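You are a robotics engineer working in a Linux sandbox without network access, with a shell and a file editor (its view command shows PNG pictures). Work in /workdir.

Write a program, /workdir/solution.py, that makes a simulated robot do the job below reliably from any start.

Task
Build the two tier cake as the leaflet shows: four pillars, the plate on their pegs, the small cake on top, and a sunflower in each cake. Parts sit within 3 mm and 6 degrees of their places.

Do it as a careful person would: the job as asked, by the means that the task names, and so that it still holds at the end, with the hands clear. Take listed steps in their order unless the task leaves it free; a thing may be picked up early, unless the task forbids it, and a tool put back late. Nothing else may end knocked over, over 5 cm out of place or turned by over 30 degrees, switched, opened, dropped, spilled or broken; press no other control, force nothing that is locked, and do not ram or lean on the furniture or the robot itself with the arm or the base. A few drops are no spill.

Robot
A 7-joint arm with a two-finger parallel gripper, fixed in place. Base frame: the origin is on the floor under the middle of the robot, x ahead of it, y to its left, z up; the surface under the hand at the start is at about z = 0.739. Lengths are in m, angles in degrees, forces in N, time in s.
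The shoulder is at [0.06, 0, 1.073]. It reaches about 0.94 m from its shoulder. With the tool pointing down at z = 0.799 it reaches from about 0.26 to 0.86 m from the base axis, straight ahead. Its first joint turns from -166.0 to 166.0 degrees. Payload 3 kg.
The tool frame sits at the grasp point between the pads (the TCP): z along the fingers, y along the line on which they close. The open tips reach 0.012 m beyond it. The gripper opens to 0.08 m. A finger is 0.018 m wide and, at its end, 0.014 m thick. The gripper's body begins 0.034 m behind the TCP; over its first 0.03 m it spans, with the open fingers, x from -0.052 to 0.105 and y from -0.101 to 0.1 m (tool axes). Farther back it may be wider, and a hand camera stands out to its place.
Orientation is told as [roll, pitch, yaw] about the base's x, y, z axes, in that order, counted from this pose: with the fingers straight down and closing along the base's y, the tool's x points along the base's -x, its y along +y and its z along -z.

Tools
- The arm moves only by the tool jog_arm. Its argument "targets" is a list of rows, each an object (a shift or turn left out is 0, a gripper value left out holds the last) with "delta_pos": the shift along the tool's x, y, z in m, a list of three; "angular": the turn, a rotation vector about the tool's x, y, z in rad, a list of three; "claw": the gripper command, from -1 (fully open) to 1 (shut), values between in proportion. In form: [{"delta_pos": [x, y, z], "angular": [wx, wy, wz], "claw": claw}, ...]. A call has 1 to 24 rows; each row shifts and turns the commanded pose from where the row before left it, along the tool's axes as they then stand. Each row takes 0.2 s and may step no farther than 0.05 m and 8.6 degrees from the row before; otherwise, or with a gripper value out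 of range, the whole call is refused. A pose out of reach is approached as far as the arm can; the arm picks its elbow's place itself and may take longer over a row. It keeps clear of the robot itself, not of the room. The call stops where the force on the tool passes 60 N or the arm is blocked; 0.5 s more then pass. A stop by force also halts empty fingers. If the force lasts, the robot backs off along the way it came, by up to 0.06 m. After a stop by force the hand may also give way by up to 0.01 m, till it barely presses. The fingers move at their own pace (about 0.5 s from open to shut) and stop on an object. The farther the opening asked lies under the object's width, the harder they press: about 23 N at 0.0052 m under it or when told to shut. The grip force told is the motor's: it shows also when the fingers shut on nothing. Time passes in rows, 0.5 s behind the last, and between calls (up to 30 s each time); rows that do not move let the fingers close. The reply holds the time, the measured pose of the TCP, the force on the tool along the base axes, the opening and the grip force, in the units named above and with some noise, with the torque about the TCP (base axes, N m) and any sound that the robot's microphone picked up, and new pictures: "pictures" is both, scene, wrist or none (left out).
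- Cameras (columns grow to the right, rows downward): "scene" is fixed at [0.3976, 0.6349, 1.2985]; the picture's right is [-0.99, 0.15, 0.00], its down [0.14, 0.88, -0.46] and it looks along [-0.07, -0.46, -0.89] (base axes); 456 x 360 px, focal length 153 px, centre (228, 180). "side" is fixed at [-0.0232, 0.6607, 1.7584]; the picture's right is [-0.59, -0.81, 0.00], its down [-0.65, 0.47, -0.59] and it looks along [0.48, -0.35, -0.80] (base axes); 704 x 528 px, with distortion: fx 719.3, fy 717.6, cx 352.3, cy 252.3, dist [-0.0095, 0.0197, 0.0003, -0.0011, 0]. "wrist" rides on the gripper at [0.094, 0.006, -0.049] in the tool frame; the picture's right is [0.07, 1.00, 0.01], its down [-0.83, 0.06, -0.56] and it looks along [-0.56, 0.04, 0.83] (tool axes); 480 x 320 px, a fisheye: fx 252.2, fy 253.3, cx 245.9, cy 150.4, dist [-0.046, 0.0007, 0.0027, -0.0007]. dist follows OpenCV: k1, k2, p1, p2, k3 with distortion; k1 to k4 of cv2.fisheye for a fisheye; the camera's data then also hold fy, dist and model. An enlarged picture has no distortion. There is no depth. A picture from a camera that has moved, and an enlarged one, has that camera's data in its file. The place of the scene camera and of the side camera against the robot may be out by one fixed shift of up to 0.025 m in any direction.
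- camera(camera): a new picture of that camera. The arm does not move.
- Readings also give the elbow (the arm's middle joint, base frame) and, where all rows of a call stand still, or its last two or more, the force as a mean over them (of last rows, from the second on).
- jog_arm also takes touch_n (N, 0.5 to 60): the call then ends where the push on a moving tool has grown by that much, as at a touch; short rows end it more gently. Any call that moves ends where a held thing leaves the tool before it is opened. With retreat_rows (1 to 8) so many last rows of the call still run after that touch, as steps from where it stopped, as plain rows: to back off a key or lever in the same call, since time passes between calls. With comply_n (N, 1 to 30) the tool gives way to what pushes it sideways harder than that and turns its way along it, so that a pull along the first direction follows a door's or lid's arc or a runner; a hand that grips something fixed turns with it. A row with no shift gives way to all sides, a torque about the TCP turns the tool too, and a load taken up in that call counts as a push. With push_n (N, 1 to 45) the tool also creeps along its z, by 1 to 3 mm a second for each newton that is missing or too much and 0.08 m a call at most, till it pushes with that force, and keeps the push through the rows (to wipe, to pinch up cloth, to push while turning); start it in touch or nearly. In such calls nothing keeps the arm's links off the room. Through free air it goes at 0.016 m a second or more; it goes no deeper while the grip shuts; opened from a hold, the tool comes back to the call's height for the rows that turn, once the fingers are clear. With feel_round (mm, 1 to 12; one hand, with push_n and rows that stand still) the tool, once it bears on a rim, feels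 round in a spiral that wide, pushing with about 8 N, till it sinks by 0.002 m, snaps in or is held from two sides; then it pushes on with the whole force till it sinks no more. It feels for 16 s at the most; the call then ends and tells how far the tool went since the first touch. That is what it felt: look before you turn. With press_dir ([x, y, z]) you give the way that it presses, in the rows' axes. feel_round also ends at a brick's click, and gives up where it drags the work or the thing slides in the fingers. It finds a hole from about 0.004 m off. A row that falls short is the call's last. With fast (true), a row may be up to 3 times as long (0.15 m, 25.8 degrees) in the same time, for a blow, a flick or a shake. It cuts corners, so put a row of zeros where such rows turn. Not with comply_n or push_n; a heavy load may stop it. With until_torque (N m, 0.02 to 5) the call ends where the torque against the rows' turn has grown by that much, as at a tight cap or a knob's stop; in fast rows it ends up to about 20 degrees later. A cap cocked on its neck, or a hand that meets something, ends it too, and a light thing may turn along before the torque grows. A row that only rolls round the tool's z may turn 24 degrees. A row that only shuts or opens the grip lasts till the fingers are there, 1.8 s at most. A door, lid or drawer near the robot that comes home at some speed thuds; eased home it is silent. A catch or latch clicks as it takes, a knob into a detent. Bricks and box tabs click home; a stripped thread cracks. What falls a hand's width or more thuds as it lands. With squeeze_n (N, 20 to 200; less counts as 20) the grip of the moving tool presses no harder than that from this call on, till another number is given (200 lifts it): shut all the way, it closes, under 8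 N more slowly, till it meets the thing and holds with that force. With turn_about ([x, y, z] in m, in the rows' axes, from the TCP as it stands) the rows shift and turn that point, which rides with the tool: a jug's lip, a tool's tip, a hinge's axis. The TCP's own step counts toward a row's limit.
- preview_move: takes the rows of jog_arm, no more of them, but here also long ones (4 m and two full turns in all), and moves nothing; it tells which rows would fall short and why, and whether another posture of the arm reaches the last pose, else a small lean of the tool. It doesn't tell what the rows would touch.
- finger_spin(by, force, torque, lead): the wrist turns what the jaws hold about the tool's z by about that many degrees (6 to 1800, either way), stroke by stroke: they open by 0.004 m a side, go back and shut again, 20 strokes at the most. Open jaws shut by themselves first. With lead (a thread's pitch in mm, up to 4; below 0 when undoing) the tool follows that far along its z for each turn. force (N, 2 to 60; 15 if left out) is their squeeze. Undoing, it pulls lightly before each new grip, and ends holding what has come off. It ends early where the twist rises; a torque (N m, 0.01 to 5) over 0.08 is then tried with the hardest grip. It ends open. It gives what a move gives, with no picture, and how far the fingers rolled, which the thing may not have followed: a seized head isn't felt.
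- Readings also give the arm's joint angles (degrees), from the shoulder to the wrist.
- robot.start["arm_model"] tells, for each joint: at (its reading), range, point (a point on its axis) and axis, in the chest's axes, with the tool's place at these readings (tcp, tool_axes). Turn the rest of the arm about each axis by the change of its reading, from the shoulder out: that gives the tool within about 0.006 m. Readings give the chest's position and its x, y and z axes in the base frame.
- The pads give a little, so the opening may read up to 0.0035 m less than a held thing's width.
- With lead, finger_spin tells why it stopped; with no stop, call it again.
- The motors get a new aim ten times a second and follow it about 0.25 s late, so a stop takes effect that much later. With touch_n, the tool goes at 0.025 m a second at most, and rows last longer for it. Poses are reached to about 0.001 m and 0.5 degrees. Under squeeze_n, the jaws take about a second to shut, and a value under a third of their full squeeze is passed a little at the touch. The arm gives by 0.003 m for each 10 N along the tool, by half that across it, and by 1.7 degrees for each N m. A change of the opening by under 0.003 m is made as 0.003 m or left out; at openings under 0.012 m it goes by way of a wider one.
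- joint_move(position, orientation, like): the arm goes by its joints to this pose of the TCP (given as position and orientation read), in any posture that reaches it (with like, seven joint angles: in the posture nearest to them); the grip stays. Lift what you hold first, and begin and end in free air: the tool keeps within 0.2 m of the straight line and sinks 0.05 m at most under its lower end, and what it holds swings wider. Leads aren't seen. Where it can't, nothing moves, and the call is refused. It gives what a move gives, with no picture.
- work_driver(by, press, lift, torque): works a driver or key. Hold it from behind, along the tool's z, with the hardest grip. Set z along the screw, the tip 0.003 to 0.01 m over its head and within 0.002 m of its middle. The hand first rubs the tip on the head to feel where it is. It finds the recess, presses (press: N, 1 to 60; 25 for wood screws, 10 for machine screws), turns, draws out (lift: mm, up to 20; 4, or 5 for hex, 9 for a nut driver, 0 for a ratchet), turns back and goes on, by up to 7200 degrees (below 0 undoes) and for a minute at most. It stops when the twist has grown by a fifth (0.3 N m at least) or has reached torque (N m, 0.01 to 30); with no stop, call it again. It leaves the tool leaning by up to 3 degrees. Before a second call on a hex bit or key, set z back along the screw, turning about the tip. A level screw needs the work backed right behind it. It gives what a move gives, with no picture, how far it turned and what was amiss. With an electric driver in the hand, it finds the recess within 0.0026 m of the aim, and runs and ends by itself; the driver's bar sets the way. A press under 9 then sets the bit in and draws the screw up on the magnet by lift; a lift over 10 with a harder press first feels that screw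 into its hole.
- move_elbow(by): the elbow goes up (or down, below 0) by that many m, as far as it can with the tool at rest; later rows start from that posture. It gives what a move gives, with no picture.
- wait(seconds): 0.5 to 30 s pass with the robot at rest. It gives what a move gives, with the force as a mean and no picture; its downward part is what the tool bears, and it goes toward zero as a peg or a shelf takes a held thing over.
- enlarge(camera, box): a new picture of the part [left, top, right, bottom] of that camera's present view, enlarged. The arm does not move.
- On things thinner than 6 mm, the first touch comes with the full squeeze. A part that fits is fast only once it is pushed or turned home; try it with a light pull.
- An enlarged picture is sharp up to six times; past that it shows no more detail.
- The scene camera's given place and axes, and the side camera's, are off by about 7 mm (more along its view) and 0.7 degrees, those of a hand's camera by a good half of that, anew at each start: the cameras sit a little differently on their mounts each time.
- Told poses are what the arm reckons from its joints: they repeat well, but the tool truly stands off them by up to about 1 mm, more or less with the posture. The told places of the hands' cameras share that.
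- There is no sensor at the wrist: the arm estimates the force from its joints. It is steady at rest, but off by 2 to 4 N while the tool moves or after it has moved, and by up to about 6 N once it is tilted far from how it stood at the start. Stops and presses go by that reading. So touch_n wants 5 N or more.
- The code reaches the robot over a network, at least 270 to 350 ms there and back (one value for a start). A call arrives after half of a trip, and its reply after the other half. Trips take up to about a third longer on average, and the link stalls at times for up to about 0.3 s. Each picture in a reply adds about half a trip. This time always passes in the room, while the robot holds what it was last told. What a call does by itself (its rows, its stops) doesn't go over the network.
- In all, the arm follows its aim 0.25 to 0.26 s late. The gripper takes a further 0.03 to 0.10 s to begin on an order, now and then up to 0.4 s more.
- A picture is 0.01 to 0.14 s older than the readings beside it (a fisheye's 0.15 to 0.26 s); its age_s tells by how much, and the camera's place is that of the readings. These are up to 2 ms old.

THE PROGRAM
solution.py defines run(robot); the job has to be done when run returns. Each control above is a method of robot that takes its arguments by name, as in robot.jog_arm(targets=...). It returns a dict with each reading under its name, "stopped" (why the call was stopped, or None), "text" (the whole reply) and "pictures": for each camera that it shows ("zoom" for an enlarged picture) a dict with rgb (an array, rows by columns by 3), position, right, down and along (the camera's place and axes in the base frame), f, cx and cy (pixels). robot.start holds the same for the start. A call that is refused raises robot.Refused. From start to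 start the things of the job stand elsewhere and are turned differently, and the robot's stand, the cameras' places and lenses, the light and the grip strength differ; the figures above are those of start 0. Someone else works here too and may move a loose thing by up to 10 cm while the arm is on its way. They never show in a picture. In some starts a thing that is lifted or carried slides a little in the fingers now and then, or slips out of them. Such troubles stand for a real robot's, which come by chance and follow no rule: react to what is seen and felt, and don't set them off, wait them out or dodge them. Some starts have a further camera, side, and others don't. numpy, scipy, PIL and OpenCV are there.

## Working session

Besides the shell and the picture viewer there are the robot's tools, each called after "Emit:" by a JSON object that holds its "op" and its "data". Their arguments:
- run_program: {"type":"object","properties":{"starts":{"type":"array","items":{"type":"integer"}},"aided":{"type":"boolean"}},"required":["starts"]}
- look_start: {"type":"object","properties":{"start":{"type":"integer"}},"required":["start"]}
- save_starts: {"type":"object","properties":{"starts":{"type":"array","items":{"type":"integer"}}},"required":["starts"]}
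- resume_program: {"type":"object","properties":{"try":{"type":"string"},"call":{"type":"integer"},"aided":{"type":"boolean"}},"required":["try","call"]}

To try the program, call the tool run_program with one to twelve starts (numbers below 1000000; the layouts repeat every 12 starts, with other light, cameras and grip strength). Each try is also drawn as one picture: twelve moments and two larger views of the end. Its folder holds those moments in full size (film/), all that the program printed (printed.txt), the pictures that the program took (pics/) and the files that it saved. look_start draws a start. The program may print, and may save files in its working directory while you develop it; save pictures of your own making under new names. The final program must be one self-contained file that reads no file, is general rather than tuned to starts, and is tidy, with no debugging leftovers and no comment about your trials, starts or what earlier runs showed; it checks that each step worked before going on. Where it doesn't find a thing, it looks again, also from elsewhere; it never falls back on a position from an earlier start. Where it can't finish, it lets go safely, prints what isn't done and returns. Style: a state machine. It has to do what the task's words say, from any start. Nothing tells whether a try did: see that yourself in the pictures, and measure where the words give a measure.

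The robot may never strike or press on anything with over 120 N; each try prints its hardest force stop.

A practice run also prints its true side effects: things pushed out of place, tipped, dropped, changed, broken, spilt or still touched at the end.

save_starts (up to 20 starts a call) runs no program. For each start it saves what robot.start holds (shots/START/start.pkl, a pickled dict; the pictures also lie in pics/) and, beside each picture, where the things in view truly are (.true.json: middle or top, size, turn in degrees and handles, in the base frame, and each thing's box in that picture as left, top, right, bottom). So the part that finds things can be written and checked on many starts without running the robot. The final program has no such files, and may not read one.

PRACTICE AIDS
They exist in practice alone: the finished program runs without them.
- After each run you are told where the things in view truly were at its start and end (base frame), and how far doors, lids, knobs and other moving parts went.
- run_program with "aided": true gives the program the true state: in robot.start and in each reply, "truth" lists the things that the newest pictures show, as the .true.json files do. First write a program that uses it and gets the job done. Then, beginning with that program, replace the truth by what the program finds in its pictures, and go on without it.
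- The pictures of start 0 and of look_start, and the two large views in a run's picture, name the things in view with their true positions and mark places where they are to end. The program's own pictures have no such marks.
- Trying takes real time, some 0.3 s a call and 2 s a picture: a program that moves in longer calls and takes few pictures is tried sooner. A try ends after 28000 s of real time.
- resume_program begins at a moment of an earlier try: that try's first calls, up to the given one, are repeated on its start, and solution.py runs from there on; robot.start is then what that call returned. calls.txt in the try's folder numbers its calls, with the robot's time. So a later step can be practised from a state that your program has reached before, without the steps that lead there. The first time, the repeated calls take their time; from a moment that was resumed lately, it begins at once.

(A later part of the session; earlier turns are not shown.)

```bash
cd /workdir && cat src/03_sight.py
```

```text
# ---------------------------------------------------------------------------------- outline fits

class View:
    """A picture of the wrist camera, with the pose from which it was taken."""

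    def __init__(self, picture, mount, bracket):
        axes = np.array([picture["right"], picture["down"], picture["along"]], float).T
        self.told = Pose(picture["position"], Rotation.from_matrix(axes).as_matrix())
        self.pose = self.told @ mount
        self.tool = self.told @ bracket.inverse()
        self.lens = Lens(picture)
        self.rgb = np.asarray(picture["rgb"], np.float32)
        self.free = np.zeros(self.rgb.shape[:2], np.uint8)
        self.free[3:-3, 3:-3] = 1
        self.cache = {}

    def pixels(self, points):
        return self.lens.pixels(self.pose.inward(points))

    def screen(self, hull):
        """Leaves out what a convex body hides."""
        ahead = hull[unit(self.pose.inward(hull))[:, 2] > 0.1]
        if len(ahead) > 2:
            cv2.fillConvexPoly(self.free, cv2.convexHull(self.pixels(ahead).astype(np.int32)), 0)

    def at(self, image, pixels):
        rows, columns = self.free.shape
        whole = np.rint(pixels).astype(int)
        return image[whole[..., 1].clip(0, rows - 1), whole[..., 0].clip(0, columns - 1)]

    def tint(self, name):
        if name not in self.cache:
            smooth = cv2.GaussianBlur(self.rgb, (0, 0), 0.8)
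            self.cache[name] = TINTS[name](*np.moveaxis(np.log(smooth + 40), 2, 0))
        return self.cache[name]

    def slopes(self, name, blur):
        """The height of the tint's steps along the columns and the rows."""
        if (name, blur) not in self.cache:
            down, right = np.gradient(cv2.GaussianBlur(self.tint(name), (0, 0), blur))
            self.cache[name, blur] = np.dstack([right, down]) * (2.5 * blur * self.free[..., None])
        return self.cache[name, blur]


class Lens:
    def __init__(self, picture):
        self.focal = np.array([picture["f"], picture.get("fy") or picture["f"]], float)
        self.centre = np.array([picture["cx"], picture["cy"]]) - 0.5
        self.fisheye = picture["dist"] if picture.get("model") == "fisheye" else None
        self.size = np.array(np.shape(picture["rgb"])[1::-1])

    def pixels(self, points):
        if self.fisheye is None:
            return self.centre + self.focal * points[..., :2] / np.maximum(points[..., 2:], 1e-3)
        angle = np.minimum(np.arctan2(norm(points[..., :2]), points[..., 2]), 1.4)
        bent = angle * np.polyval([*self.fisheye[::-1], 1], angle ** 2)
        return self.centre + self.focal * unit(points[..., :2]) * bent[..., None]


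class Trace:
    """The outline of one solid as it should show in one view."""
    CONTRAST = 0.12

    def __init__(self, solid, pose, scale, view):
        points, normals = solid.outline(pose.inward(view.pose.p) / scale)
        self.solid, self.view = solid, view
        self.points, self.normals = pose.outward(points * scale), normals @ pose.R.T
        self.pixels = view.pixels(self.points)
        self.per_mm = view.pixels(self.points + MM * self.normals) - self.pixels

    def votes(self, shifts, blur):
        """How much of the outline meets an edge, for each shift in the picture."""
        blur = max(1, round(blur * (1 + self.solid.rough / 2)))
        slopes = self.view.at(self.view.slopes(self.solid.tint, blur), self.pixels[::2] + shifts[:, None])
        normals = unit(self.per_mm[::2])
        across = -(slopes * normals).sum(2)
        along = slopes[..., 0] * normals[:, 1] - slopes[..., 1] * normals[:, 0]
        return np.tanh(np.maximum(across - abs(along), 0) / (3 * self.CONTRAST)).sum(1)

    def find_edges(self, shift, window):
        """Notes how far outside each visible point the edge lies (mm), and how sure it is."""
        seen = self.view.at(self.view.free, self.pixels + shift) > 0
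        self.points, self.normals = self.points[seen], self.normals[seen]
        self.pixels, self.per_mm = self.pixels[seen], self.per_mm[seen]
        self.misses = self.sure = np.zeros(0)
        if not seen.any():
            return self
        step = 0.5 / norm(self.per_mm).mean()
        half = int((window + self.solid.rough) / step) + 2
        offsets = np.arange(-half - 8, half + 9) * step
        probes = (self.pixels + shift)[:, None] + self.per_mm[:, None] * offsets[:, None]
        tints = ndimage.map_coordinates(self.view.tint(self.solid.tint),
                                        [probes[..., 1], probes[..., 0]], order=1, mode="nearest")
        fall = -10 * ndimage.gaussian_filter1d(tints, 2.5, order=1)[:, 7:-7]
        rows, peak = np.arange(len(fall)), fall[:, 1:-1].argmax(1) + 1
        before, top, after = fall[rows, peak - 1], fall[rows, peak], fall[rows, peak + 1]
        between = np.clip(0.5 * (after - before) / (2 * top - before - after + 1e-9), -1, 1)
        self.misses = (peak - 1 - half + between) * step + self.per_mm @ shift / norm(self.per_mm) ** 2
        self.sure = np.clip(top / self.CONTRAST - 0.3, 0, 1) * (top >= np.maximum(before, after))
        return self

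    def jacobian(self, frame):
        """How far (mm) the points move outward as the thing shifts (mm) and turns (degrees)."""
        normals = self.normals @ frame.R
        return np.hstack([normals, np.cross(frame.inward(self.points), normals) * DEG / MM])


def nudged(pose, frame, step):
    """The pose after a shift (mm) and turn (degrees) in the given frame."""
    return frame @ Pose(step[:3] * MM, rotation(step[3:6] * DEG)) @ frame.inverse() @ pose


def best_shift(shape, pose, scale, view, within):
    """The shift in the picture, up to so many mm, at which the outline fits best, and its score."""
    per_mm = view.lens.focal[0] * MM / max(view.pose.inward(pose.p)[2], 0.05)
    step = max(0.8, within / 14)
    offsets = np.arange(-(within // step), within // step + 1) * step * per_mm
    shifts = np.stack(np.meshgrid(offsets, offsets), axis=-1).reshape(-1, 2)
    traces = [Trace(solid, pose, scale, view) for solid in shape]
    votes = sum(trace.votes(shifts, 0.7 * step * per_mm) for trace in traces)
    return shifts[votes.argmax()], 2 * votes.max() / sum(len(trace.points) + 1 for trace in traces)


def robust_step(traces, jacobian, drift, spread, window):
    """One least squares step that ignores stray edges; each kind of outline may show a bit fat."""
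    profiles = list(dict.fromkeys(trace.solid.profile for trace in traces))
    kinds = np.concatenate([np.full(len(t.misses), profiles.index(t.solid.profile)) for t in traces])
    rough = np.concatenate([np.full(len(t.misses), t.solid.rough) for t in traces])
    misses = np.concatenate([trace.misses for trace in traces])
    weights = np.concatenate([trace.sure for trace in traces]) / (0.4 + 0.4 * rough) ** 2
    rows = np.hstack([jacobian, np.eye(len(profiles))[kinds]])
    stiffness = np.r_[spread, np.full(len(profiles), 0.15)] ** -2.0
    pull = stiffness * np.r_[drift, np.zeros(len(profiles))]
    trust = 1.0
    for softness in (2, 1, 0.5, 0.3, 0.2, 0.2, 0.2, 0.2):
        weighted = rows.T * (weights * trust)
        step = np.linalg.solve(weighted @ rows + np.diag(stiffness), weighted @ misses - pull)
        trust = 1 / (1 + ((misses - rows @ step) / (softness * window + rough)) ** 2)
    return step[:len(drift)]


@dataclass
class Fit:
    pose: Pose
    quality: float   # the share of the visible outline that lies on an edge
    traces: list


def agreement(traces):
    hits = sum((t.sure * (abs(t.misses) < 0.6 + t.solid.rough)).sum() for t in traces)
    return hits / (sum(len(trace.misses) for trace in traces) + 5)


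def fit(shape, scale, guesses, views, spread, within, frame=None):
    """Fits a shape to the views, starting from the most promising of the guessed poses.

    spread: how far the pose may lie off the guess (mm and degrees), in the axes of frame.
    within: how far (mm) to search for the outline in each view.
    """
    starts = [(guess, [best_shift(shape, guess, scale, view, within) for view in views])
              for guess in guesses]
    starts.sort(key=lambda start: -sum(score for _, score in start[1]))
    fits = []
    for pose, found in starts[:3]:
        shifts, drift = [shift for shift, _ in found], np.zeros(6)
        pivot = frame or Pose(pose.p)
        for window in (2.5, 2.0, 1.5, 1.0, 0.8):
            traces = [Trace(solid, pose, scale, view).find_edges(shift, window)
                      for view, shift in zip(views, shifts) for solid in shape]
            jacobian = np.vstack([trace.jacobian(pivot) for trace in traces])
            step = robust_step(traces, jacobian, drift, spread, window)
            pose, drift, shifts = nudged(pose, pivot, step), drift + step, np.zeros((len(views), 2))
        traces = [Trace(solid, pose, scale, view).find_edges(np.zeros(2), 2.0)
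                  for view in views for solid in shape]
        fits.append(Fit(pose, agreement(traces), traces))
    return max(fits, key=lambda one: one.quality)


def calibrate(views, cake, scale, mount):
    """Finds the large cake's pose, the kit's scale and the camera's error on its bracket together."""
    shifts = [best_shift(LARGE_CAKE, cake, scale, view, 10)[0] for view in views]
    spread = [50, 50, 15, 0.1, 0.1, 20, 3, 3, 7, 0.5, 0.5, 0.5, 4]
    for window in (3.0, 2.5, 2.0, 1.5, 1.0, 0.8, 0.8):
        traces = [Trace(solid, cake, scale, view).find_edges(shift, window)
                  for view, shift in zip(views, shifts) for solid in LARGE_CAKE]
        pivot = Pose(cake.p)
        jacobian = np.vstack([np.c_[t.jacobian(pivot), -t.jacobian(t.view.pose),
                                    ((t.points - cake.p) * t.normals).sum(1) / MM / 100] for t in traces])
        drift = np.r_[0, 0, 0, swing(UP, cake.axis) / DEG,
                      mount.p / MM, rotation_vector(mount.R) / DEG, 100 * (scale - 1)]
        step = robust_step(traces, jacobian, drift, spread, window)
        cake, mount = nudged(cake, pivot, step), mount @ nudged(Pose(), Pose(), step[6:])
        scale, shifts = scale * (1 + step[12] / 100), np.zeros((len(views), 2))
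        for view in views:
            view.pose = view.told @ mount
    traces = [Trace(solid, cake, scale, view).find_edges(np.zeros(2), 2.0)
              for view in views for solid in LARGE_CAKE]
    return Fit(cake, agreement(traces), traces), scale, mount


def turned_to_marks(pose, scale, views, tint, count, rings):
    """The pose, turned about its axis so that x points at one of so many evenly spaced marks."""
    samples = 720 // count
    points = pose.outward(np.array([r * circle(count * samples) + z * UP for r, z in rings]) * MM * scale)
    tints = np.array([view.at(view.tint(tint), view.pixels(points)) for view in views])
    folded = ndimage.gaussian_filter1d(tints.reshape(-1, samples).mean(0), 7, mode="wrap")
    return pose @ Pose(R=yaw(2 * np.pi * folded.argmax() / (count * samples)))
```

```bash
cd /workdir && cat src/04_find.py src/05_arm.py
```

```text
# -------------------------------------------------------------------------------- rough finding

def ramp(value, low, high):
    return np.clip((value - low) / (high - low), 0, 1)


def colour_maps(view):
    """How much each pixel looks like the stuff that the things are made of, from 0 to 1."""
    r, g, b = np.moveaxis(cv2.GaussianBlur(view.rgb, (0, 0), 0.6), 2, 0)
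    warm = (r - b) / (r + b + 20)
    white = view.tint("white")
    ridge = white - cv2.morphologyEx(white, cv2.MORPH_OPEN,
                                     cv2.getStructuringElement(cv2.MORPH_ELLIPSE, (23, 23)))
    return {
        "sponge": ramp(warm, 0.3, 0.42) * ramp(g / (r + 5), 0.4, 0.5),
        "velvet": ramp((r - g) / (r + g + 20), 0.2, 0.3) * ramp((r + b - 2 * g) / (r + 20), 0.1, 0.25),
        "petal": ramp((g - 2 * b) / (g + 20), 0.1, 0.4) * ramp(g, 60, 90) * ramp(r - g, -10, 5),
        "stick": ramp(ridge, 0.05, 0.5) * ramp(warm, 0.16, 0.07),
        "wood": ramp(warm, 0.1, 0.18),
        "paper": ramp(r, 85, 110) * ramp(warm, -0.08, -0.03),
        "white": white,
    }


class Chart:
    """Top views of the table, made from a sweep of plain pictures, and the things that they show."""
    CELL = 3 * MM
    CORNER = np.array([-0.36, -0.93])
    SIZE = (460, 620)

    def __init__(self, views, table, scale):
        self.views, self.table, self.scale = views, table, scale
        self.maps = [colour_maps(view) for view in views]
        self.xy = self.CORNER + np.moveaxis(np.indices(self.SIZE), 0, 2) * self.CELL
        self.fixtures = np.full(self.SIZE, table)   # how high the blocks and the leaflet stand

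    def cells(self, points):
        cells = np.rint((points[:, :2] - self.CORNER) / self.CELL).astype(np.int32)
        return cells.clip(0, np.array(self.SIZE, np.int32) - 1)

    def within(self, point, radius):
        return norm(self.xy - point[:2]) < radius

    def layers(self, stuff, height):
        """For each view, what it shows at that height over the table, and where it sees at all."""
        points = np.dstack([self.xy, np.full(self.SIZE, self.table + height)])
        for view, maps in zip(self.views, self.maps):
            pixels = view.pixels(points).astype(np.float32)
            seen = cv2.remap(view.free, pixels, None, cv2.INTER_NEAREST)
            yield (cv2.remap(maps[stuff], pixels, None, cv2.INTER_LINEAR),
                   seen * ramp(norm(points - view.pose.p), 0.95, 0.6))

    @staticmethod
    def merged(layers):
        values, weights = (np.array(column) for column in zip(*layers))
        return ((values * weights).sum(0) / (weights.sum(0) + 0.3)).astype(np.float32)

    def level(self, stuff, height):
        return self.merged(self.layers(stuff, height))

    def ring_mean(self, image, inner, outer):
        half = int(outer * self.scale / self.CELL)
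        radii = norm(np.indices((2 * half + 1,) * 2).T - half) * self.CELL / self.scale
        ring = (radii >= inner) & (radii <= outer)
        return cv2.filter2D(image, -1, ring / ring.sum())

    def peaks(self, scores, least, apart, most):
        """The best places in {height: score}, the best first."""
        heights, stack = list(scores), np.array(list(scores.values()))
        best, found = stack.max(0) * self.within(SHOULDER, 0.96), []
        while best.max() > least and len(found) < most:
            row, column = np.unravel_index(best.argmax(), self.SIZE)
            found.append(np.r_[self.xy[row, column], self.table + heights[stack[:, row, column].argmax()]])
            best[self.within(found[-1], apart)] = 0
        return found

    def blobs(self, stuff, heights, ring, around):
        levels = {height: self.level(stuff, height) for height in heights}
        return {height: self.ring_mean(level, *ring) - self.ring_mean(level, *around)
                for height, level in levels.items()}

    def large_cakes(self):
        return self.peaks(self.blobs("sponge", [0.05], (0, 0.125), (0.15, 0.17)), 0.25, 0.2, 1)

    def small_cakes(self):
        scores = self.blobs("velvet", [0.03, 0.06], (0, 0.056), (0.062, 0.075))
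        return [Pose(point - 0.03 * UP) for point in self.peaks(scores, 0.06, 0.1, 2)]

    def flowers(self, allowed):
        scores = self.blobs("petal", [0.03, 0.042, 0.08], (0.018, 0.04), (0.046, 0.06))
        scores = {height: score * allowed for height, score in scores.items()}
        points = self.peaks(scores, 0.1, 0.07, 3)
        return [Pose(point - 0.042 * UP) for point in sorted(points[:2], key=reach) + points[2:]]

    def plates(self):
        layers = []
        for white, seen in self.layers("white", 0.005):
            steps = []
            for way in circle(24)[:, :2] * self.scale / self.CELL:
                inside, rim, outside = (np.roll(white, np.rint(-way * radius).astype(int), (0, 1))
                                        for radius in (0.045, 0.072, 0.085))
                steps.append(ramp(np.minimum(inside, rim) - outside, 0.03, 0.2))
            layers.append((np.mean(steps, axis=0), ndimage.minimum_filter(seen, 40)))
        return [Pose(point) for point in self.peaks({0: self.merged(layers)}, 0.5, 0.1, 2)]

    def pillars(self, allowed):
        levels = [self.level("stick", height * self.scale) for height in (0.05, 0.07, 0.09)]
        score = np.min([self.ring_mean(level, 0, 0.007) for level in levels], axis=0)
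        score = (score - self.ring_mean(score, 0.016, 0.024)) * allowed
        return [Pose(point) for point in self.peaks({0.006: score}, 0.25, 0.035, 6)]

    def loose_parts(self, cake):
        """Rough poses of the flowers, pillars, plate and small cake; also charts the fixtures."""
        plates, small_cakes = self.plates(), self.small_cakes()
        known = self.within(cake, 0.145 * self.scale)
        for part in plates[:1] + small_cakes[:1]:
            known |= self.within(part.p, 0.085 * self.scale)
        covered = ndimage.grey_closing(self.level("paper", 0.0) > 0.5, 9) & ~known
        core = ndimage.distance_transform_edt(covered) * self.CELL > 0.085
        leaflet = covered & (ndimage.distance_transform_edt(~core) * self.CELL < 0.125) & core.any()
        allowed = ~known & ~leaflet
        flowers = self.flowers(allowed)
        for part in flowers:
            known |= self.within(part.p, 0.05)
        blocks = ndimage.grey_opening((self.level("wood", 0.04) > 0.5) & ~known, 3)
        slope = 3 * ndimage.distance_transform_edt(leaflet) * self.CELL
        self.fixtures = self.table + np.maximum(np.minimum(slope, 0.27), 0.045 * blocks)
        return flowers, self.pillars(allowed), plates, small_cakes


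# ---------------------------------------------------------------------------------- arm and eye

def stance(pose):
    """A tool pose as bearing, reach, height, lean (two values) and twist of the wrist."""
    attitude = yaw(-bearing(pose.p)) @ pose.R @ FINGERS_DOWN
    lean = swing(UP, attitude[:, 2])
    twist = Pose(R=rotation(-lean) @ attitude).heading
    return np.r_[bearing(pose.p), reach(pose.p), pose.p[2], lean[:2], wrap(twist - 45 * DEG) + 45 * DEG]


def from_stance(angle, radius, z, lean_x=0.0, lean_y=0.0, twist=0.0):
    return Pose(polar(angle, radius, z),
                yaw(angle) @ rotation([lean_x, lean_y, 0]) @ yaw(twist) @ FINGERS_DOWN)


def stretch(pose):
    """How far the wrist is from the shoulder; the arm is straight at 0.719 m."""
    shoulder = pose.inward(SHOULDER)
    return np.hypot(shoulder[2] + 0.207, norm(shoulder[:2]) - 0.088)


def route(start, goal, height):
    """Poses, one a row, that lead up to a height, round the robot and down to the goal."""
    first, last = stance(start), stance(goal)
    raised = [np.r_[end[:2], max(height, end[2]), end[3:]] for end in (first, last)]
    for corner, end in zip(raised, (start, goal)):
        corner[1] -= max(0, stretch(from_stance(*corner)) - max(0.7, stretch(end)))
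    stances = [first]
    for a, b in zip([first, *raised], [*raised, last]):
        change = b - a
        length = np.hypot(change[0] * max(a[1], b[1]), norm(change[1:3]))
        lean = max(norm(a[3:5]), norm(b[3:5]))
        turn = abs(change[0] + change[5]) + norm(change[3:5]) + abs(change[0]) * lean
        count = int(np.ceil(max(length / 0.045, turn / (8.4 * DEG)) - 1e-6))
        stances += list(np.linspace(a, b, count + 1)[1:])
    eased = ndimage.uniform_filter1d(np.array(stances + [last] * 2), 3, axis=0, mode="nearest")
    return [from_stance(*one) for one in eased]


def line(start, goal, step):
    turn = rotation_vector(start.R.T @ goal.R)
    count = int(max(norm(goal.p - start.p) / step, norm(turn) / (5 * DEG))) + 1
    return [Pose(start.p + share * (goal.p - start.p), start.R @ rotation(share * turn))
            for share in np.arange(1, count + 1) / count]


class Arm:
    ROW_TIME = 0.2

    def __init__(self, robot):
        self.robot = robot
        self.note(robot.start)

    def note(self, reply):
        turned = Rotation.from_euler("xyz", reply["orientation"], degrees=True).as_matrix()
        self.pose = Pose(reply["position"], turned @ FINGERS_DOWN)
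        self.force = np.array(reply["wrist_force"], float)
        self.gap, self.squeeze = reply["finger_gap"], reply["gripper_force"]
        return reply.get("stopped")

    def rows(self, path):
        steps = [a.inverse() @ b for a, b in zip([self.pose] + path, path)]
        return [{"delta_pos": step.p.tolist(), "angular": rotation_vector(step.R).tolist()}
                for step in steps]

    def can_follow(self, path):
        thinned = path[::-(len(path) // 24 + 1)][::-1]
        try:
            return "fall short" not in self.robot.preview_move(targets=self.rows(thinned))["text"]
        except self.robot.Refused:
            return False

    def follow(self, path, **options):
        """Moves through the poses; returns why it was stopped, if it was."""
        rows = self.rows(path)
        for first in range(0, len(rows), 24):
            stopped = self.note(self.robot.jog_arm(targets=rows[first:first + 24], **options))
            if stopped:
                return stopped
        return None

    def slide(self, goal, speed, **options):
        return self.follow(line(self.pose, goal, speed * self.ROW_TIME), **options)

    def settle(self, goal, point=np.zeros(3)):
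        """Makes up for what a point that rides with the tool lacks of its place at the goal."""
        for _ in range(4):
            lack = goal.outward(point) - self.pose.outward(point)
            if norm(lack) < 0.4 * MM:
                break
            aim = self.pose.shifted(0.8 * lack)
            stopped = self.follow(line(self.pose, aim, 4 * MM) + [aim])
            if stopped:
                return stopped
        return None

    def rest(self):
        self.note(self.robot.wait(seconds=0.5))

    def set_gap(self, gap):
        rows = [{"claw": float(np.clip(1 - gap / 0.04, -1, 1))}] + [{"delta_pos": [0, 0, 0]}] * 2
        self.note(self.robot.jog_arm(targets=rows, squeeze_n=20))


class Eye:
    """The wrist camera."""

    def __init__(self, robot, arm):
        self.robot, self.arm = robot, arm
        view = View(robot.camera(camera="wrist")["pictures"]["wrist"], Pose(), Pose())
        self.lens = view.lens
        self.bracket = arm.pose.inverse() @ view.told   # where the camera is said to sit on the tool
        self.mount = Pose()                             # how it truly sits against that

    def pixels(self, tool, points):
        return self.lens.pixels((tool @ self.bracket @ self.mount).inward(points))

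    def look(self, points=None, margin=0.0):
        """A picture, enlarged to the given points and a margin (m) round them where they allow it."""
        box = None
        if points is not None:
            around = points[:, None] + margin * np.vstack([np.eye(3), -np.eye(3)])
            pixels = self.pixels(self.arm.pose, around.reshape(-1, 3)).clip(0, self.lens.size)
            side = max(int(np.ptp(pixels, axis=0).max()), 80)
            if side < self.lens.size[1]:
                corner = np.clip((pixels.min(0) + pixels.max(0) - side) // 2, 0, self.lens.size - side)
                box = [int(value) for value in (*corner, *(corner + side))]
        if box:
            picture = self.robot.enlarge(camera="wrist", box=box)["pictures"]["zoom"]
        else:
            picture = self.robot.camera(camera="wrist")["pictures"]["wrist"]
        view = View(picture, self.mount, self.bracket)
        for hull in finger_hulls(self.arm.gap):
            view.screen(view.tool.outward(hull))
        return view
```

```bash
cd /workdir && cat src/06_plan.py src/07_job.py
```

```text
# ------------------------------------------------------------------------------ parts and grips

@dataclass(frozen=True, eq=False)
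class Kind:
    """A kind of part, how to see it and how to hold it; sizes are nominal."""
    name: str
    shape: tuple
    round_shape: tuple    # what of it looks the same however it is turned about its axis
    height: float
    width: float          # where it is held
    pinch: float          # how far under that width the jaws are sent
    slack: float          # how much wider they open
    tips: float           # how high the finger tips stand on the part
    aside: float = 0.0    # how far from its axis the grip is
    leans: tuple = (0,)   # by how many degrees the hand may lean against its axis
    marks: tuple = ()     # what tells its turn: tint, count, and the rings that they lie on
    turns: int = 24       # in how many ways round it may be seated

    def hull(self, pose, scale):
        return pose.outward(np.vstack([solid.hull() for solid in self.shape]) * scale)


FLOWER = Kind("sunflower", FLOWER_SHAPE, ROUND_FLOWER, height=51.3 * MM,
              width=34 * MM, pinch=4.5 * MM, slack=12 * MM, tips=42.5 * MM,
              leans=(0, 12, 22, 30, 37, 44, 52, 60, 68), marks=("yellow", 11, ((42, 41.5), (43, 41.5))))
PILLAR = Kind("pillar", PILLAR_SHAPE, (replace(PILLAR_SHAPE[0], shown=(32, 99)),), height=97.6 * MM,
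              width=20 * MM, pinch=5 * MM, slack=14 * MM, tips=77 * MM, leans=(0, 20, 40, 55, 70, 90))
PLATE = Kind("plate", PLATE_SHAPE, PLATE_RIM, height=37.5 * MM,
             width=20.5 * MM, pinch=6 * MM, slack=16 * MM, tips=17 * MM,
             leans=(0, 12, 22), marks=("dark", 4, ((62, 6), (64, 6))), turns=4)
SMALL_CAKE = Kind("small cake", SMALL_CAKE_SHAPE, SMALL_CAKE_SHAPE, height=56 * MM,
                  width=48 * MM, pinch=3.8 * MM, slack=8.3 * MM, tips=23 * MM, aside=35 * MM,
                  marks=("white", 12, ((30, 55), (38, 53), (46, 48))), turns=12)


@dataclass(frozen=True, eq=False)
class Step:
    """A step of the leaflet."""
    name: str
    kind: Kind
    seat: np.ndarray   # where the part's foot belongs, from the top of the large cake's tube
    depth: float       # how far it slides into or onto what takes it


STEPS = (
    Step("sunflower in the large cake", FLOWER, -33 * MM * UP, 33 * MM),
    *(Step(f"pillar {k + 1}", PILLAR, PEG_CIRCLE[k] - 32.4 * MM * UP, 33 * MM) for k in (0, 1, 3, 2)),
    Step("plate on the pillars", PLATE, 58.9 * MM * UP, 6.5 * MM),
    Step("small cake on the plate", SMALL_CAKE, 64.9 * MM * UP, 31.5 * MM),
    Step("sunflower in the small cake", FLOWER, 85 * MM * UP, 36 * MM),
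)
POST_TOP = 96.4 * MM

HAND = np.vstack([lattice((-52, -101, -100), (38, 101, -34), 15),
                  lattice((38, -25, -85), (115, 35, -34), 15),
                  lattice((-50, -50, -290), (50, 50, -100), 30)]) * MM


def grips(kind, part, scale, table):
    """The tool poses that hold a part, each with how far the hand leans against its axis."""
    if part.tilt > 70 * DEG:
        uphill = part.R.T @ UP
        headings = np.arctan2(uphill[1], uphill[0]) + np.array([0, np.pi])
    else:
        headings = np.arange(0, 360, 15) * DEG
    for lean in np.unique(np.outer(kind.leans, (-1, 1))) * DEG:
        attitude = rotation(lean * Y) @ FINGERS_DOWN
        if kind is PILLAR:
            grasp = (kind.tips * scale + 12 * MM) * UP
        else:
            corner = np.array([9 * np.sign(-lean), 0, 12]) * MM
            along = corner * (min(1, abs(lean) / (40 * DEG)), 0, 1)
            grasp = np.array([-(attitude @ along)[0], 0, kind.tips * scale - (attitude @ corner)[2]])
        for heading in headings:
            for aside in {kind.aside, -kind.aside}:
                tool = part @ Pose(R=yaw(heading)) @ Pose(grasp + aside * scale * Y, attitude)
                lowest = tool.outward(np.vstack(finger_hulls(kind.width)))[:, 2].min()
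                yield tool.shifted(max(0, table + 1 * MM - lowest) * UP), abs(lean)


def strain(tool):
    """How awkward a tool pose is for the arm."""
    _, _, _, lean_x, lean_y, twist = stance(tool)
    if stretch(tool) > 0.7185 or abs(twist - 45 * DEG) > 150 * DEG:
        return np.inf
    return (6 * ramp(stretch(tool), 0.69, 0.7185) ** 2 + 0.2 * abs(twist) + lean_x ** 2 + 0.5 * lean_y ** 2
            + ramp(abs(twist - 45 * DEG), 135 * DEG, 150 * DEG))


class Terrain:
    """How high things stand over each cell of a chart."""
    MARGINS = (0.0, 0.009, 0.018, 0.03)

    def __init__(self, chart, hulls):
        self.chart = chart
        heights = chart.fixtures.copy()
        for hull in hulls:
            for z in np.linspace(hull[:, 2].min(), hull[:, 2].max(), 6)[:-1]:
                mask = np.zeros(chart.SIZE, np.uint8)
                cv2.fillConvexPoly(mask, cv2.convexHull(chart.cells(hull[hull[:, 2] >= z])[:, ::-1]), 1)
                heights[mask > 0] = np.maximum(heights[mask > 0], z + np.ptp(hull[:, 2]) / 5)
        self.grown = [ndimage.maximum_filter(heights, 1 + 2 * round(margin / chart.CELL))
                      for margin in self.MARGINS]

    def room(self, points):
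        """About how far the points keep from everything, up to the widest margin."""
        cells = tuple(self.chart.cells(points).T)
        over = [points[:, 2] - heights[cells] for heights in self.grown]
        return min(self.MARGINS[-1], *(np.maximum(gap, margin).min()
                                       for gap, margin in zip(over, (-np.inf, *self.MARGINS))))

    def crowding(self, tool, gap):
        hand = self.room(tool.outward(HAND))
        fingers = self.room(tool.outward(np.vstack(finger_hulls(gap))))
        return 10 * (1 - hand / self.MARGINS[-1]) ** 2 + 3 * ramp(fingers, 0, -0.03)


# -------------------------------------------------------------------------------- state machine

class Job:
    """Each state is a method that returns the next state; a Trouble leads to RECOVER."""
    TRIES = 8          # troubles allowed for one step
    GOOD = 0.5         # the least quality of a fit that is believed

    def __init__(self, robot):
        self.robot = robot
        self.arm = Arm(robot)
        self.eye = Eye(robot, self.arm)
        self.table, self.scale = 0.739, 1.0
        self.cake = None      # the top of the large cake's tube, with x toward a socket
        self.chart = None
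        self.spots = {}       # kind -> rough poses of the loose parts
        self.built = {}       # step -> the part's pose on the large cake
        self.part = None      # the pose of the part to be picked
        self.held = None      # the pose of the held part in the tool frame
        self.turn = 0.0       # how far round its seat the held part goes down
        self.troubles = 0

    def run(self):
        state = self.survey
        while state:
            try:
                state = state()
            except (Trouble, self.robot.Refused) as trouble:
                print(f"{state.__name__}: {trouble}")
                self.troubles += 1
                state = self.recover if self.troubles <= self.TRIES else self.give_up

    @property
    def step(self):
        return next((step for step in STEPS if step not in self.built), None)

    @property
    def kind(self):
        return self.step.kind

    # ----- states

    def survey(self):
        """SURVEY: looks round until the large cake shows."""
        views, start = [], bearing(self.arm.pose.p)
        for turn in (0, 28, 56, -28, 84, -56, 112, -84):
            self.travel(from_stance(start + turn * DEG, 0.38, self.table + 0.38))
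            views.append(self.eye.look())
            self.chart = Chart(views, self.table, self.scale)
            for spot in self.chart.large_cakes() if len(views) > 2 else ():
                if self.find_large_cake(spot):
                    return self.calibrate
        raise Trouble("the large cake is not in sight")

    def calibrate(self):
        """CALIBRATE: views the sockets from many sides, for the cake's pose and the camera's own."""
        views = []
        for twist, roll, pitch, height in ((0, 0, 0, 0.2), (-75, 0, 0, 0.11), (0, 24, 0, 0.12),
                                           (0, 0, 24, 0.13), (0, -24, 0, 0.12), (90, 0, 0, 0.1),
                                           (170, 0, 0, 0.11), (80, 0, 0, 0.2)):
            attitude = yaw(bearing(self.cake.p) + twist * DEG) @ rotation(np.array([roll, pitch, 0]) * DEG)
            self.travel(Pose(self.cake.p + attitude @ (0.02, 0, height), attitude @ FINGERS_DOWN))
            self.arm.rest()
            views.append(self.eye.look(self.cake.outward(0.08 * circle(12)), 0.005))
            found, self.scale, self.eye.mount = calibrate(views, self.cake, self.scale, self.eye.mount)
            self.cake = found.pose
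        if found.quality < self.GOOD:
            self.cake, self.scale, self.eye.mount = None, 1.0, Pose()
            raise Trouble("the views of the large cake do not agree")
        outward = bearing(self.cake.p)
        self.cake = Pose(self.cake.p, yaw(outward + wrap(self.cake.heading - outward, np.pi / 2)))
        self.table = self.cake.p[2] - LARGE_CAKE_HEIGHT * self.scale
        return self.sweep

    def sweep(self):
        """SWEEP: charts the table and the loose parts; from elsewhere after each trouble."""
        radius, count = ((0.38, 6), (0.38, 6), (0.48, 7), (0.32, 8))[self.troubles % 4]
        turns = bearing(self.cake.p) + (np.arange(count) - (count - 1) / 2) * 22 * DEG
        if bearing(self.arm.pose.p) > bearing(self.cake.p) + 10 * DEG:
            turns = turns[::-1]
        views = []
        for turn in turns.clip(-150 * DEG, 150 * DEG):
            self.travel(from_stance(turn, radius, self.table + 0.38))
            views.append(self.eye.look())
        self.chart = Chart(views, self.table, self.scale)
        self.spots = dict(zip((FLOWER, PILLAR, PLATE, SMALL_CAKE), self.chart.loose_parts(self.cake.p)))
        return self.find

    def find(self):
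        """FIND: looks at the next likely spot from two sides."""
        spots = self.spots[self.kind]
        while spots:
            self.part = self.inspect(spots.pop(0))
            if self.part:
                return self.pick
        raise Trouble(f"no {self.kind.name} is in sight")

    def pick(self):
        """PICK: looks once more from just above the part, grips it and lifts it clear."""
        kind, arm = self.kind, self.arm
        grip = self.choose_grip()
        arm.set_gap(self.opening)
        self.travel(self.before(grip))
        view = self.eye.look(kind.hull(self.part, self.scale), 0.008)
        found = fit(kind.shape, self.scale, [self.part], [view], [1.5, 1.5, 0.3, 0.5, 0.5, 1], 6)
        if found.quality < self.GOOD or norm(found.pose.p - self.part.p) > 5 * MM:
            raise Trouble(f"the {kind.name} is no longer where it was")
        grip = found.pose @ self.part.inverse() @ grip
        self.part = found.pose
        self.expect(arm.slide(grip, 0.025, touch_n=9) or arm.settle(grip))
        arm.set_gap(kind.width * self.scale - kind.pinch)
        self.held = arm.pose.inverse() @ self.part
        self.check_grip()
        self.expect(arm.slide(arm.pose.shifted(0.05 * UP), 0.03))
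        return self.carry

    def carry(self):
        """CARRY: brings the part over its seat, and sees that the cake is still there."""
        self.check_grip()
        self.turn = self.choose_turn()
        self.check_cake(self.seated(self.step.depth * self.scale + 0.04))
        self.travel(self.seated(self.step.depth * self.scale + 0.04))
        self.check_grip()
        return self.insert

    def insert(self):
        """INSERT: lowers the part slowly until it bears on its seat."""
        arm = self.arm
        self.expect(arm.slide(self.seated(self.step.depth * self.scale + 6 * MM), 0.04))
        self.check_grip()
        mouth = self.seated(self.step.depth * self.scale + 2 * MM)
        self.expect(arm.slide(mouth, 0.01) or arm.settle(mouth, self.held.p))
        goal, beyond = self.seated(), 3 * MM
        if self.kind is SMALL_CAKE:
            goal.p[2], beyond = max(goal.p[2], self.cake.p[2] + POST_TOP * self.scale + 14 * MM), 0
        arm.slide(goal.shifted(-beyond * UP), 0.005, touch_n=7)
        if arm.pose.p[2] - goal.p[2] > 2.5 * MM:
            raise Trouble(f"the {self.kind.name} stops {(arm.pose.p[2] - goal.p[2]) / MM:.0f} mm short")
        return self.release

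    def release(self):
        """RELEASE: opens and draws the hand back."""
        self.arm.set_gap(self.opening)
        self.held = None
        self.expect(self.arm.slide(self.before(self.arm.pose), 0.04))
        return self.verify

    def verify(self):
        """VERIFY: measures the part in its seat."""
        step, seat = self.step, self.seat()
        views = []
        for rise in (0.0, 0.1):
            self.travel(self.arm.pose.shifted(rise * UP))
            views.append(self.eye.look(step.kind.hull(seat, self.scale), 0.008))
        found = fit(step.kind.shape, self.scale, [seat], views, [2, 2, 5, 3, 3, 3], 8)
        if found.quality < self.GOOD or norm(found.pose.p - seat.p) > 2.8 * MM or found.pose.tilt > 5.5 * DEG:
            raise Trouble(f"the {step.kind.name} does not sit in its place")
        self.built[step] = self.cake.inverse() @ found.pose
        self.troubles = 0
        print(f"done: {step.name}")
        return self.find if self.step else self.finish

    def finish(self):
        self.travel(from_stance(bearing(self.cake.p), 0.36, self.table + 0.42))

    def recover(self):
        return self.give_up

    def give_up(self):
        print("not done:", ", ".join(step.name for step in STEPS if step not in self.built))

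    # ----- seeing

    def find_large_cake(self, spot):
        top = np.r_[spot[:2], self.table + LARGE_CAKE_HEIGHT]
        self.travel(from_stance(bearing(top), reach(top) + 0.04, top[2] + 0.2))
        view = self.eye.look(top + 0.11 * circle(12))
        tube = fit(TUBE, 1.0, [Pose(top)], [view], [50, 50, 0.1, 0.1, 0.1, 0.1], 45).pose.p
        guesses = [Pose(tube + share * (tube - view.pose.p), yaw(angle * DEG))
                   for share in (-0.08, -0.04, 0, 0.04, 0.08) for angle in range(0, 90, 3)]
        found = fit(LARGE_CAKE, 1.0, guesses, [view], [20, 20, 20, 0.1, 0.1, 5], 3)
        self.cake = found.pose if found.quality > self.GOOD else None
        return self.cake

    def inspect(self, spot):
        """The pose of the loose part near a rough one, or None."""
        kind, views = self.kind, []
        middle = spot.outward(0.5 * kind.height * self.scale * UP)
        for side in (-1, 1) if bearing(self.arm.pose.p) < bearing(middle) else (1, -1):
            radius = np.clip(reach(middle) - 0.08, 0.36, 0.7)
            self.travel(from_stance(bearing(middle) + side * 0.1 / radius, radius, self.table + 0.23))
            views.append(self.eye.look(kind.hull(spot, self.scale), 0.025))
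        guesses, pivot = [spot], Pose(middle)
        if kind is FLOWER:
            pivot = Pose(spot.outward(43 * MM * self.scale * UP))
            guesses += [nudged(spot, pivot, np.r_[0, 0, 0, 47 * way]) for way in circle(24)]
        found = fit(kind.round_shape, self.scale, guesses, views, [20, 20, 20, 5, 5, 5], 22, pivot)
        if kind.marks:
            guess = turned_to_marks(found.pose, self.scale, views, *kind.marks)
            found = fit(kind.shape, self.scale, [guess], views, [5, 5, 5, 5, 5, 2], 1, pivot)
        return found.pose if found.quality > self.GOOD else None

    def check_grip(self):
        """Feels that the part is still held, and measures how it sits in the fingers."""
        kind, arm = self.kind, self.arm
        view = self.eye.look(kind.hull(arm.pose @ self.held, self.scale), 0.006)
        found = fit(kind.shape, self.scale, [view.tool @ self.held], [view], [1, 1.5, 1.5, 2, 3, 2], 5, view.tool)
        if found.quality < self.GOOD:
            raise Trouble(f"the {kind.name} is not in the hand")
        self.held = view.tool.inverse() @ found.pose

    def landmarks(self):
        """The outlines that show on top of what is built so far."""
        shapes = {step: placed(step.kind.shape, Pose(pose.p / self.scale, pose.R))
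                  for step, pose in self.built.items()}
        tiers = [shape for step, shape in shapes.items() if step.kind in (PLATE, SMALL_CAKE)]
        if tiers:
            return tiers[-1]
        return sum((shapes.get(step) or placed(SOCKET if step.kind is PILLAR else TUBE,
                                               Pose(step.seat * (1, 1, 0))) for step in STEPS[:5]), ())

    def check_cake(self, near):
        """Looks past the held part at the cake, from a tool pose as near the given one as will do."""
        shape = self.landmarks()
        points = self.cake.outward(np.vstack([solid.hull() for solid in shape]) * self.scale)
        held = self.kind.hull(self.held, self.scale)
        free = np.zeros(self.eye.lens.size[::-1], np.uint8)
        free[5:230, 20:-20] = 1
        cv2.fillConvexPoly(free, cv2.convexHull(self.eye.pixels(Pose(), held).astype(np.int32)), 0)

        def merit(shift):
            tool = near.shifted(shift)
            if stretch(tool) > 0.69 or reach(tool.p) < 0.33 or reach(tool.p) > reach(near.p) + 0.05 or strain(tool) == np.inf:
                return -np.inf
            pixels = self.eye.pixels(tool, points).astype(int).clip(0, self.eye.lens.size - 1)
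            return min(free[pixels[:, 1], pixels[:, 0]].mean(), 0.55) - norm(shift)

        self.travel(near.shifted(max(lattice((-0.2, -0.2, 0), (0.2, 0.2, 0.15), 0.051), key=merit)))
        view = self.eye.look(points, 0.005)
        view.screen(view.tool.outward(held))
        found = fit(shape, self.scale, [self.cake], [view], [5, 5, 0.1, 0.1, 0.1, 2], 8)
        if found.quality < 0.4 or norm(found.pose.p - self.cake.p) > 2 * MM:
            raise Trouble("the large cake is no longer where it was")

    # ----- planning and moving

    @property
    def opening(self):
        return self.kind.width * self.scale + self.kind.slack

    def seat(self, turn=None):
        return self.cake @ Pose(self.step.seat * self.scale, yaw(self.turn if turn is None else turn))

    def seated(self, above=0.0):
        """The tool pose that holds the part so far above its seat."""
        return (self.seat() @ self.held.inverse()).shifted(above * UP)

    @staticmethod
    def before(tool):
        """Where the hand stands before it reaches in, and after it has let go."""
        return tool.shifted(0.07 * unit(UP - tool.axis))

    def terrain(self):
        hulls = [kind.hull(spot, self.scale) for kind, spots in self.spots.items() for spot in spots]
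        if self.cake:
            hulls += [self.cake.outward(LARGE_CAKE_BODY.hull() * self.scale)]
            hulls += [step.kind.hull(self.cake @ pose, self.scale) for step, pose in self.built.items()]
        return Terrain(self.chart, hulls)

    def turns(self, held, terrain):
        """The ways round in which a part held so can be seated, as (cost, turn), the best first."""
        options = []
        for turn in np.linspace(0, 2 * np.pi, self.kind.turns or 24, endpoint=False):
            tool = self.seat(turn) @ held.inverse()
            options.append((strain(tool) + terrain.crowding(tool, self.opening), turn))
        return sorted(options)

    def choose_grip(self):
        terrain = self.terrain()
        options = [(strain(tool) + terrain.crowding(tool, self.opening) + 3 * lean ** 2 + lean, tool)
                   for tool, lean in grips(self.kind, self.part, self.scale, self.table)]
        options = [(cost + self.turns(tool.inverse() @ self.part, terrain)[0][0], tool)
                   for cost, tool in sorted(options, key=lambda option: option[0])[:16]]
        for cost, tool in sorted(options, key=lambda option: option[0]):
            if cost < np.inf and self.arm.can_follow(self.path(self.before(tool)) + [tool]):
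                return tool
        raise Trouble(f"the {self.kind.name} is out of reach")

    def choose_turn(self):
        for cost, turn in self.turns(self.held, self.terrain()):
            tool = self.seat(turn) @ self.held.inverse()
            if cost < np.inf and self.arm.can_follow(self.path(tool.shifted(0.07 * UP)) + [tool]):
                return turn
        raise Trouble(f"the {self.kind.name} cannot be seated as it is held")

    def path(self, goal):
        """The lowest route to the goal on which the hand and its load keep clear."""
        start = self.arm.pose
        if self.chart is None:
            return route(start, goal, goal.p[2])
        points = [HAND, *finger_hulls(self.arm.gap)]
        points = np.vstack(points + ([self.kind.hull(self.held, self.scale)] if self.held else []))
        terrain = self.terrain()
        ends = [(end.p, terrain.room(end.outward(points)) - 2 * MM) for end in (start, goal)]

        def clear(pose):
            wanted = min(0.025, *(room + 0.5 * max(0, norm((pose.p - p)[:2]) - 0.02) for p, room in ends))
            return terrain.room(pose.outward(points)) > wanted

        for height in (0, *np.arange(max(start.p[2], goal.p[2]), self.table + 0.42, 0.025)):
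            path = route(start, goal, height)
            if all(clear(pose) for a, b in zip(path, path[1:]) for pose in line(a, b, 0.02)):
                break
        return path

    def travel(self, goal):
        off = self.arm.pose.inverse() @ goal
        if norm(off.p) > 4 * MM or norm(rotation_vector(off.R)) > 1.5 * DEG:
            self.expect(self.arm.follow(self.path(goal)))

    @staticmethod
    def expect(stopped):
        if stopped:
            raise Trouble(f"the arm was stopped: {stopped}")


def run(robot):
    Job(robot).run()
```

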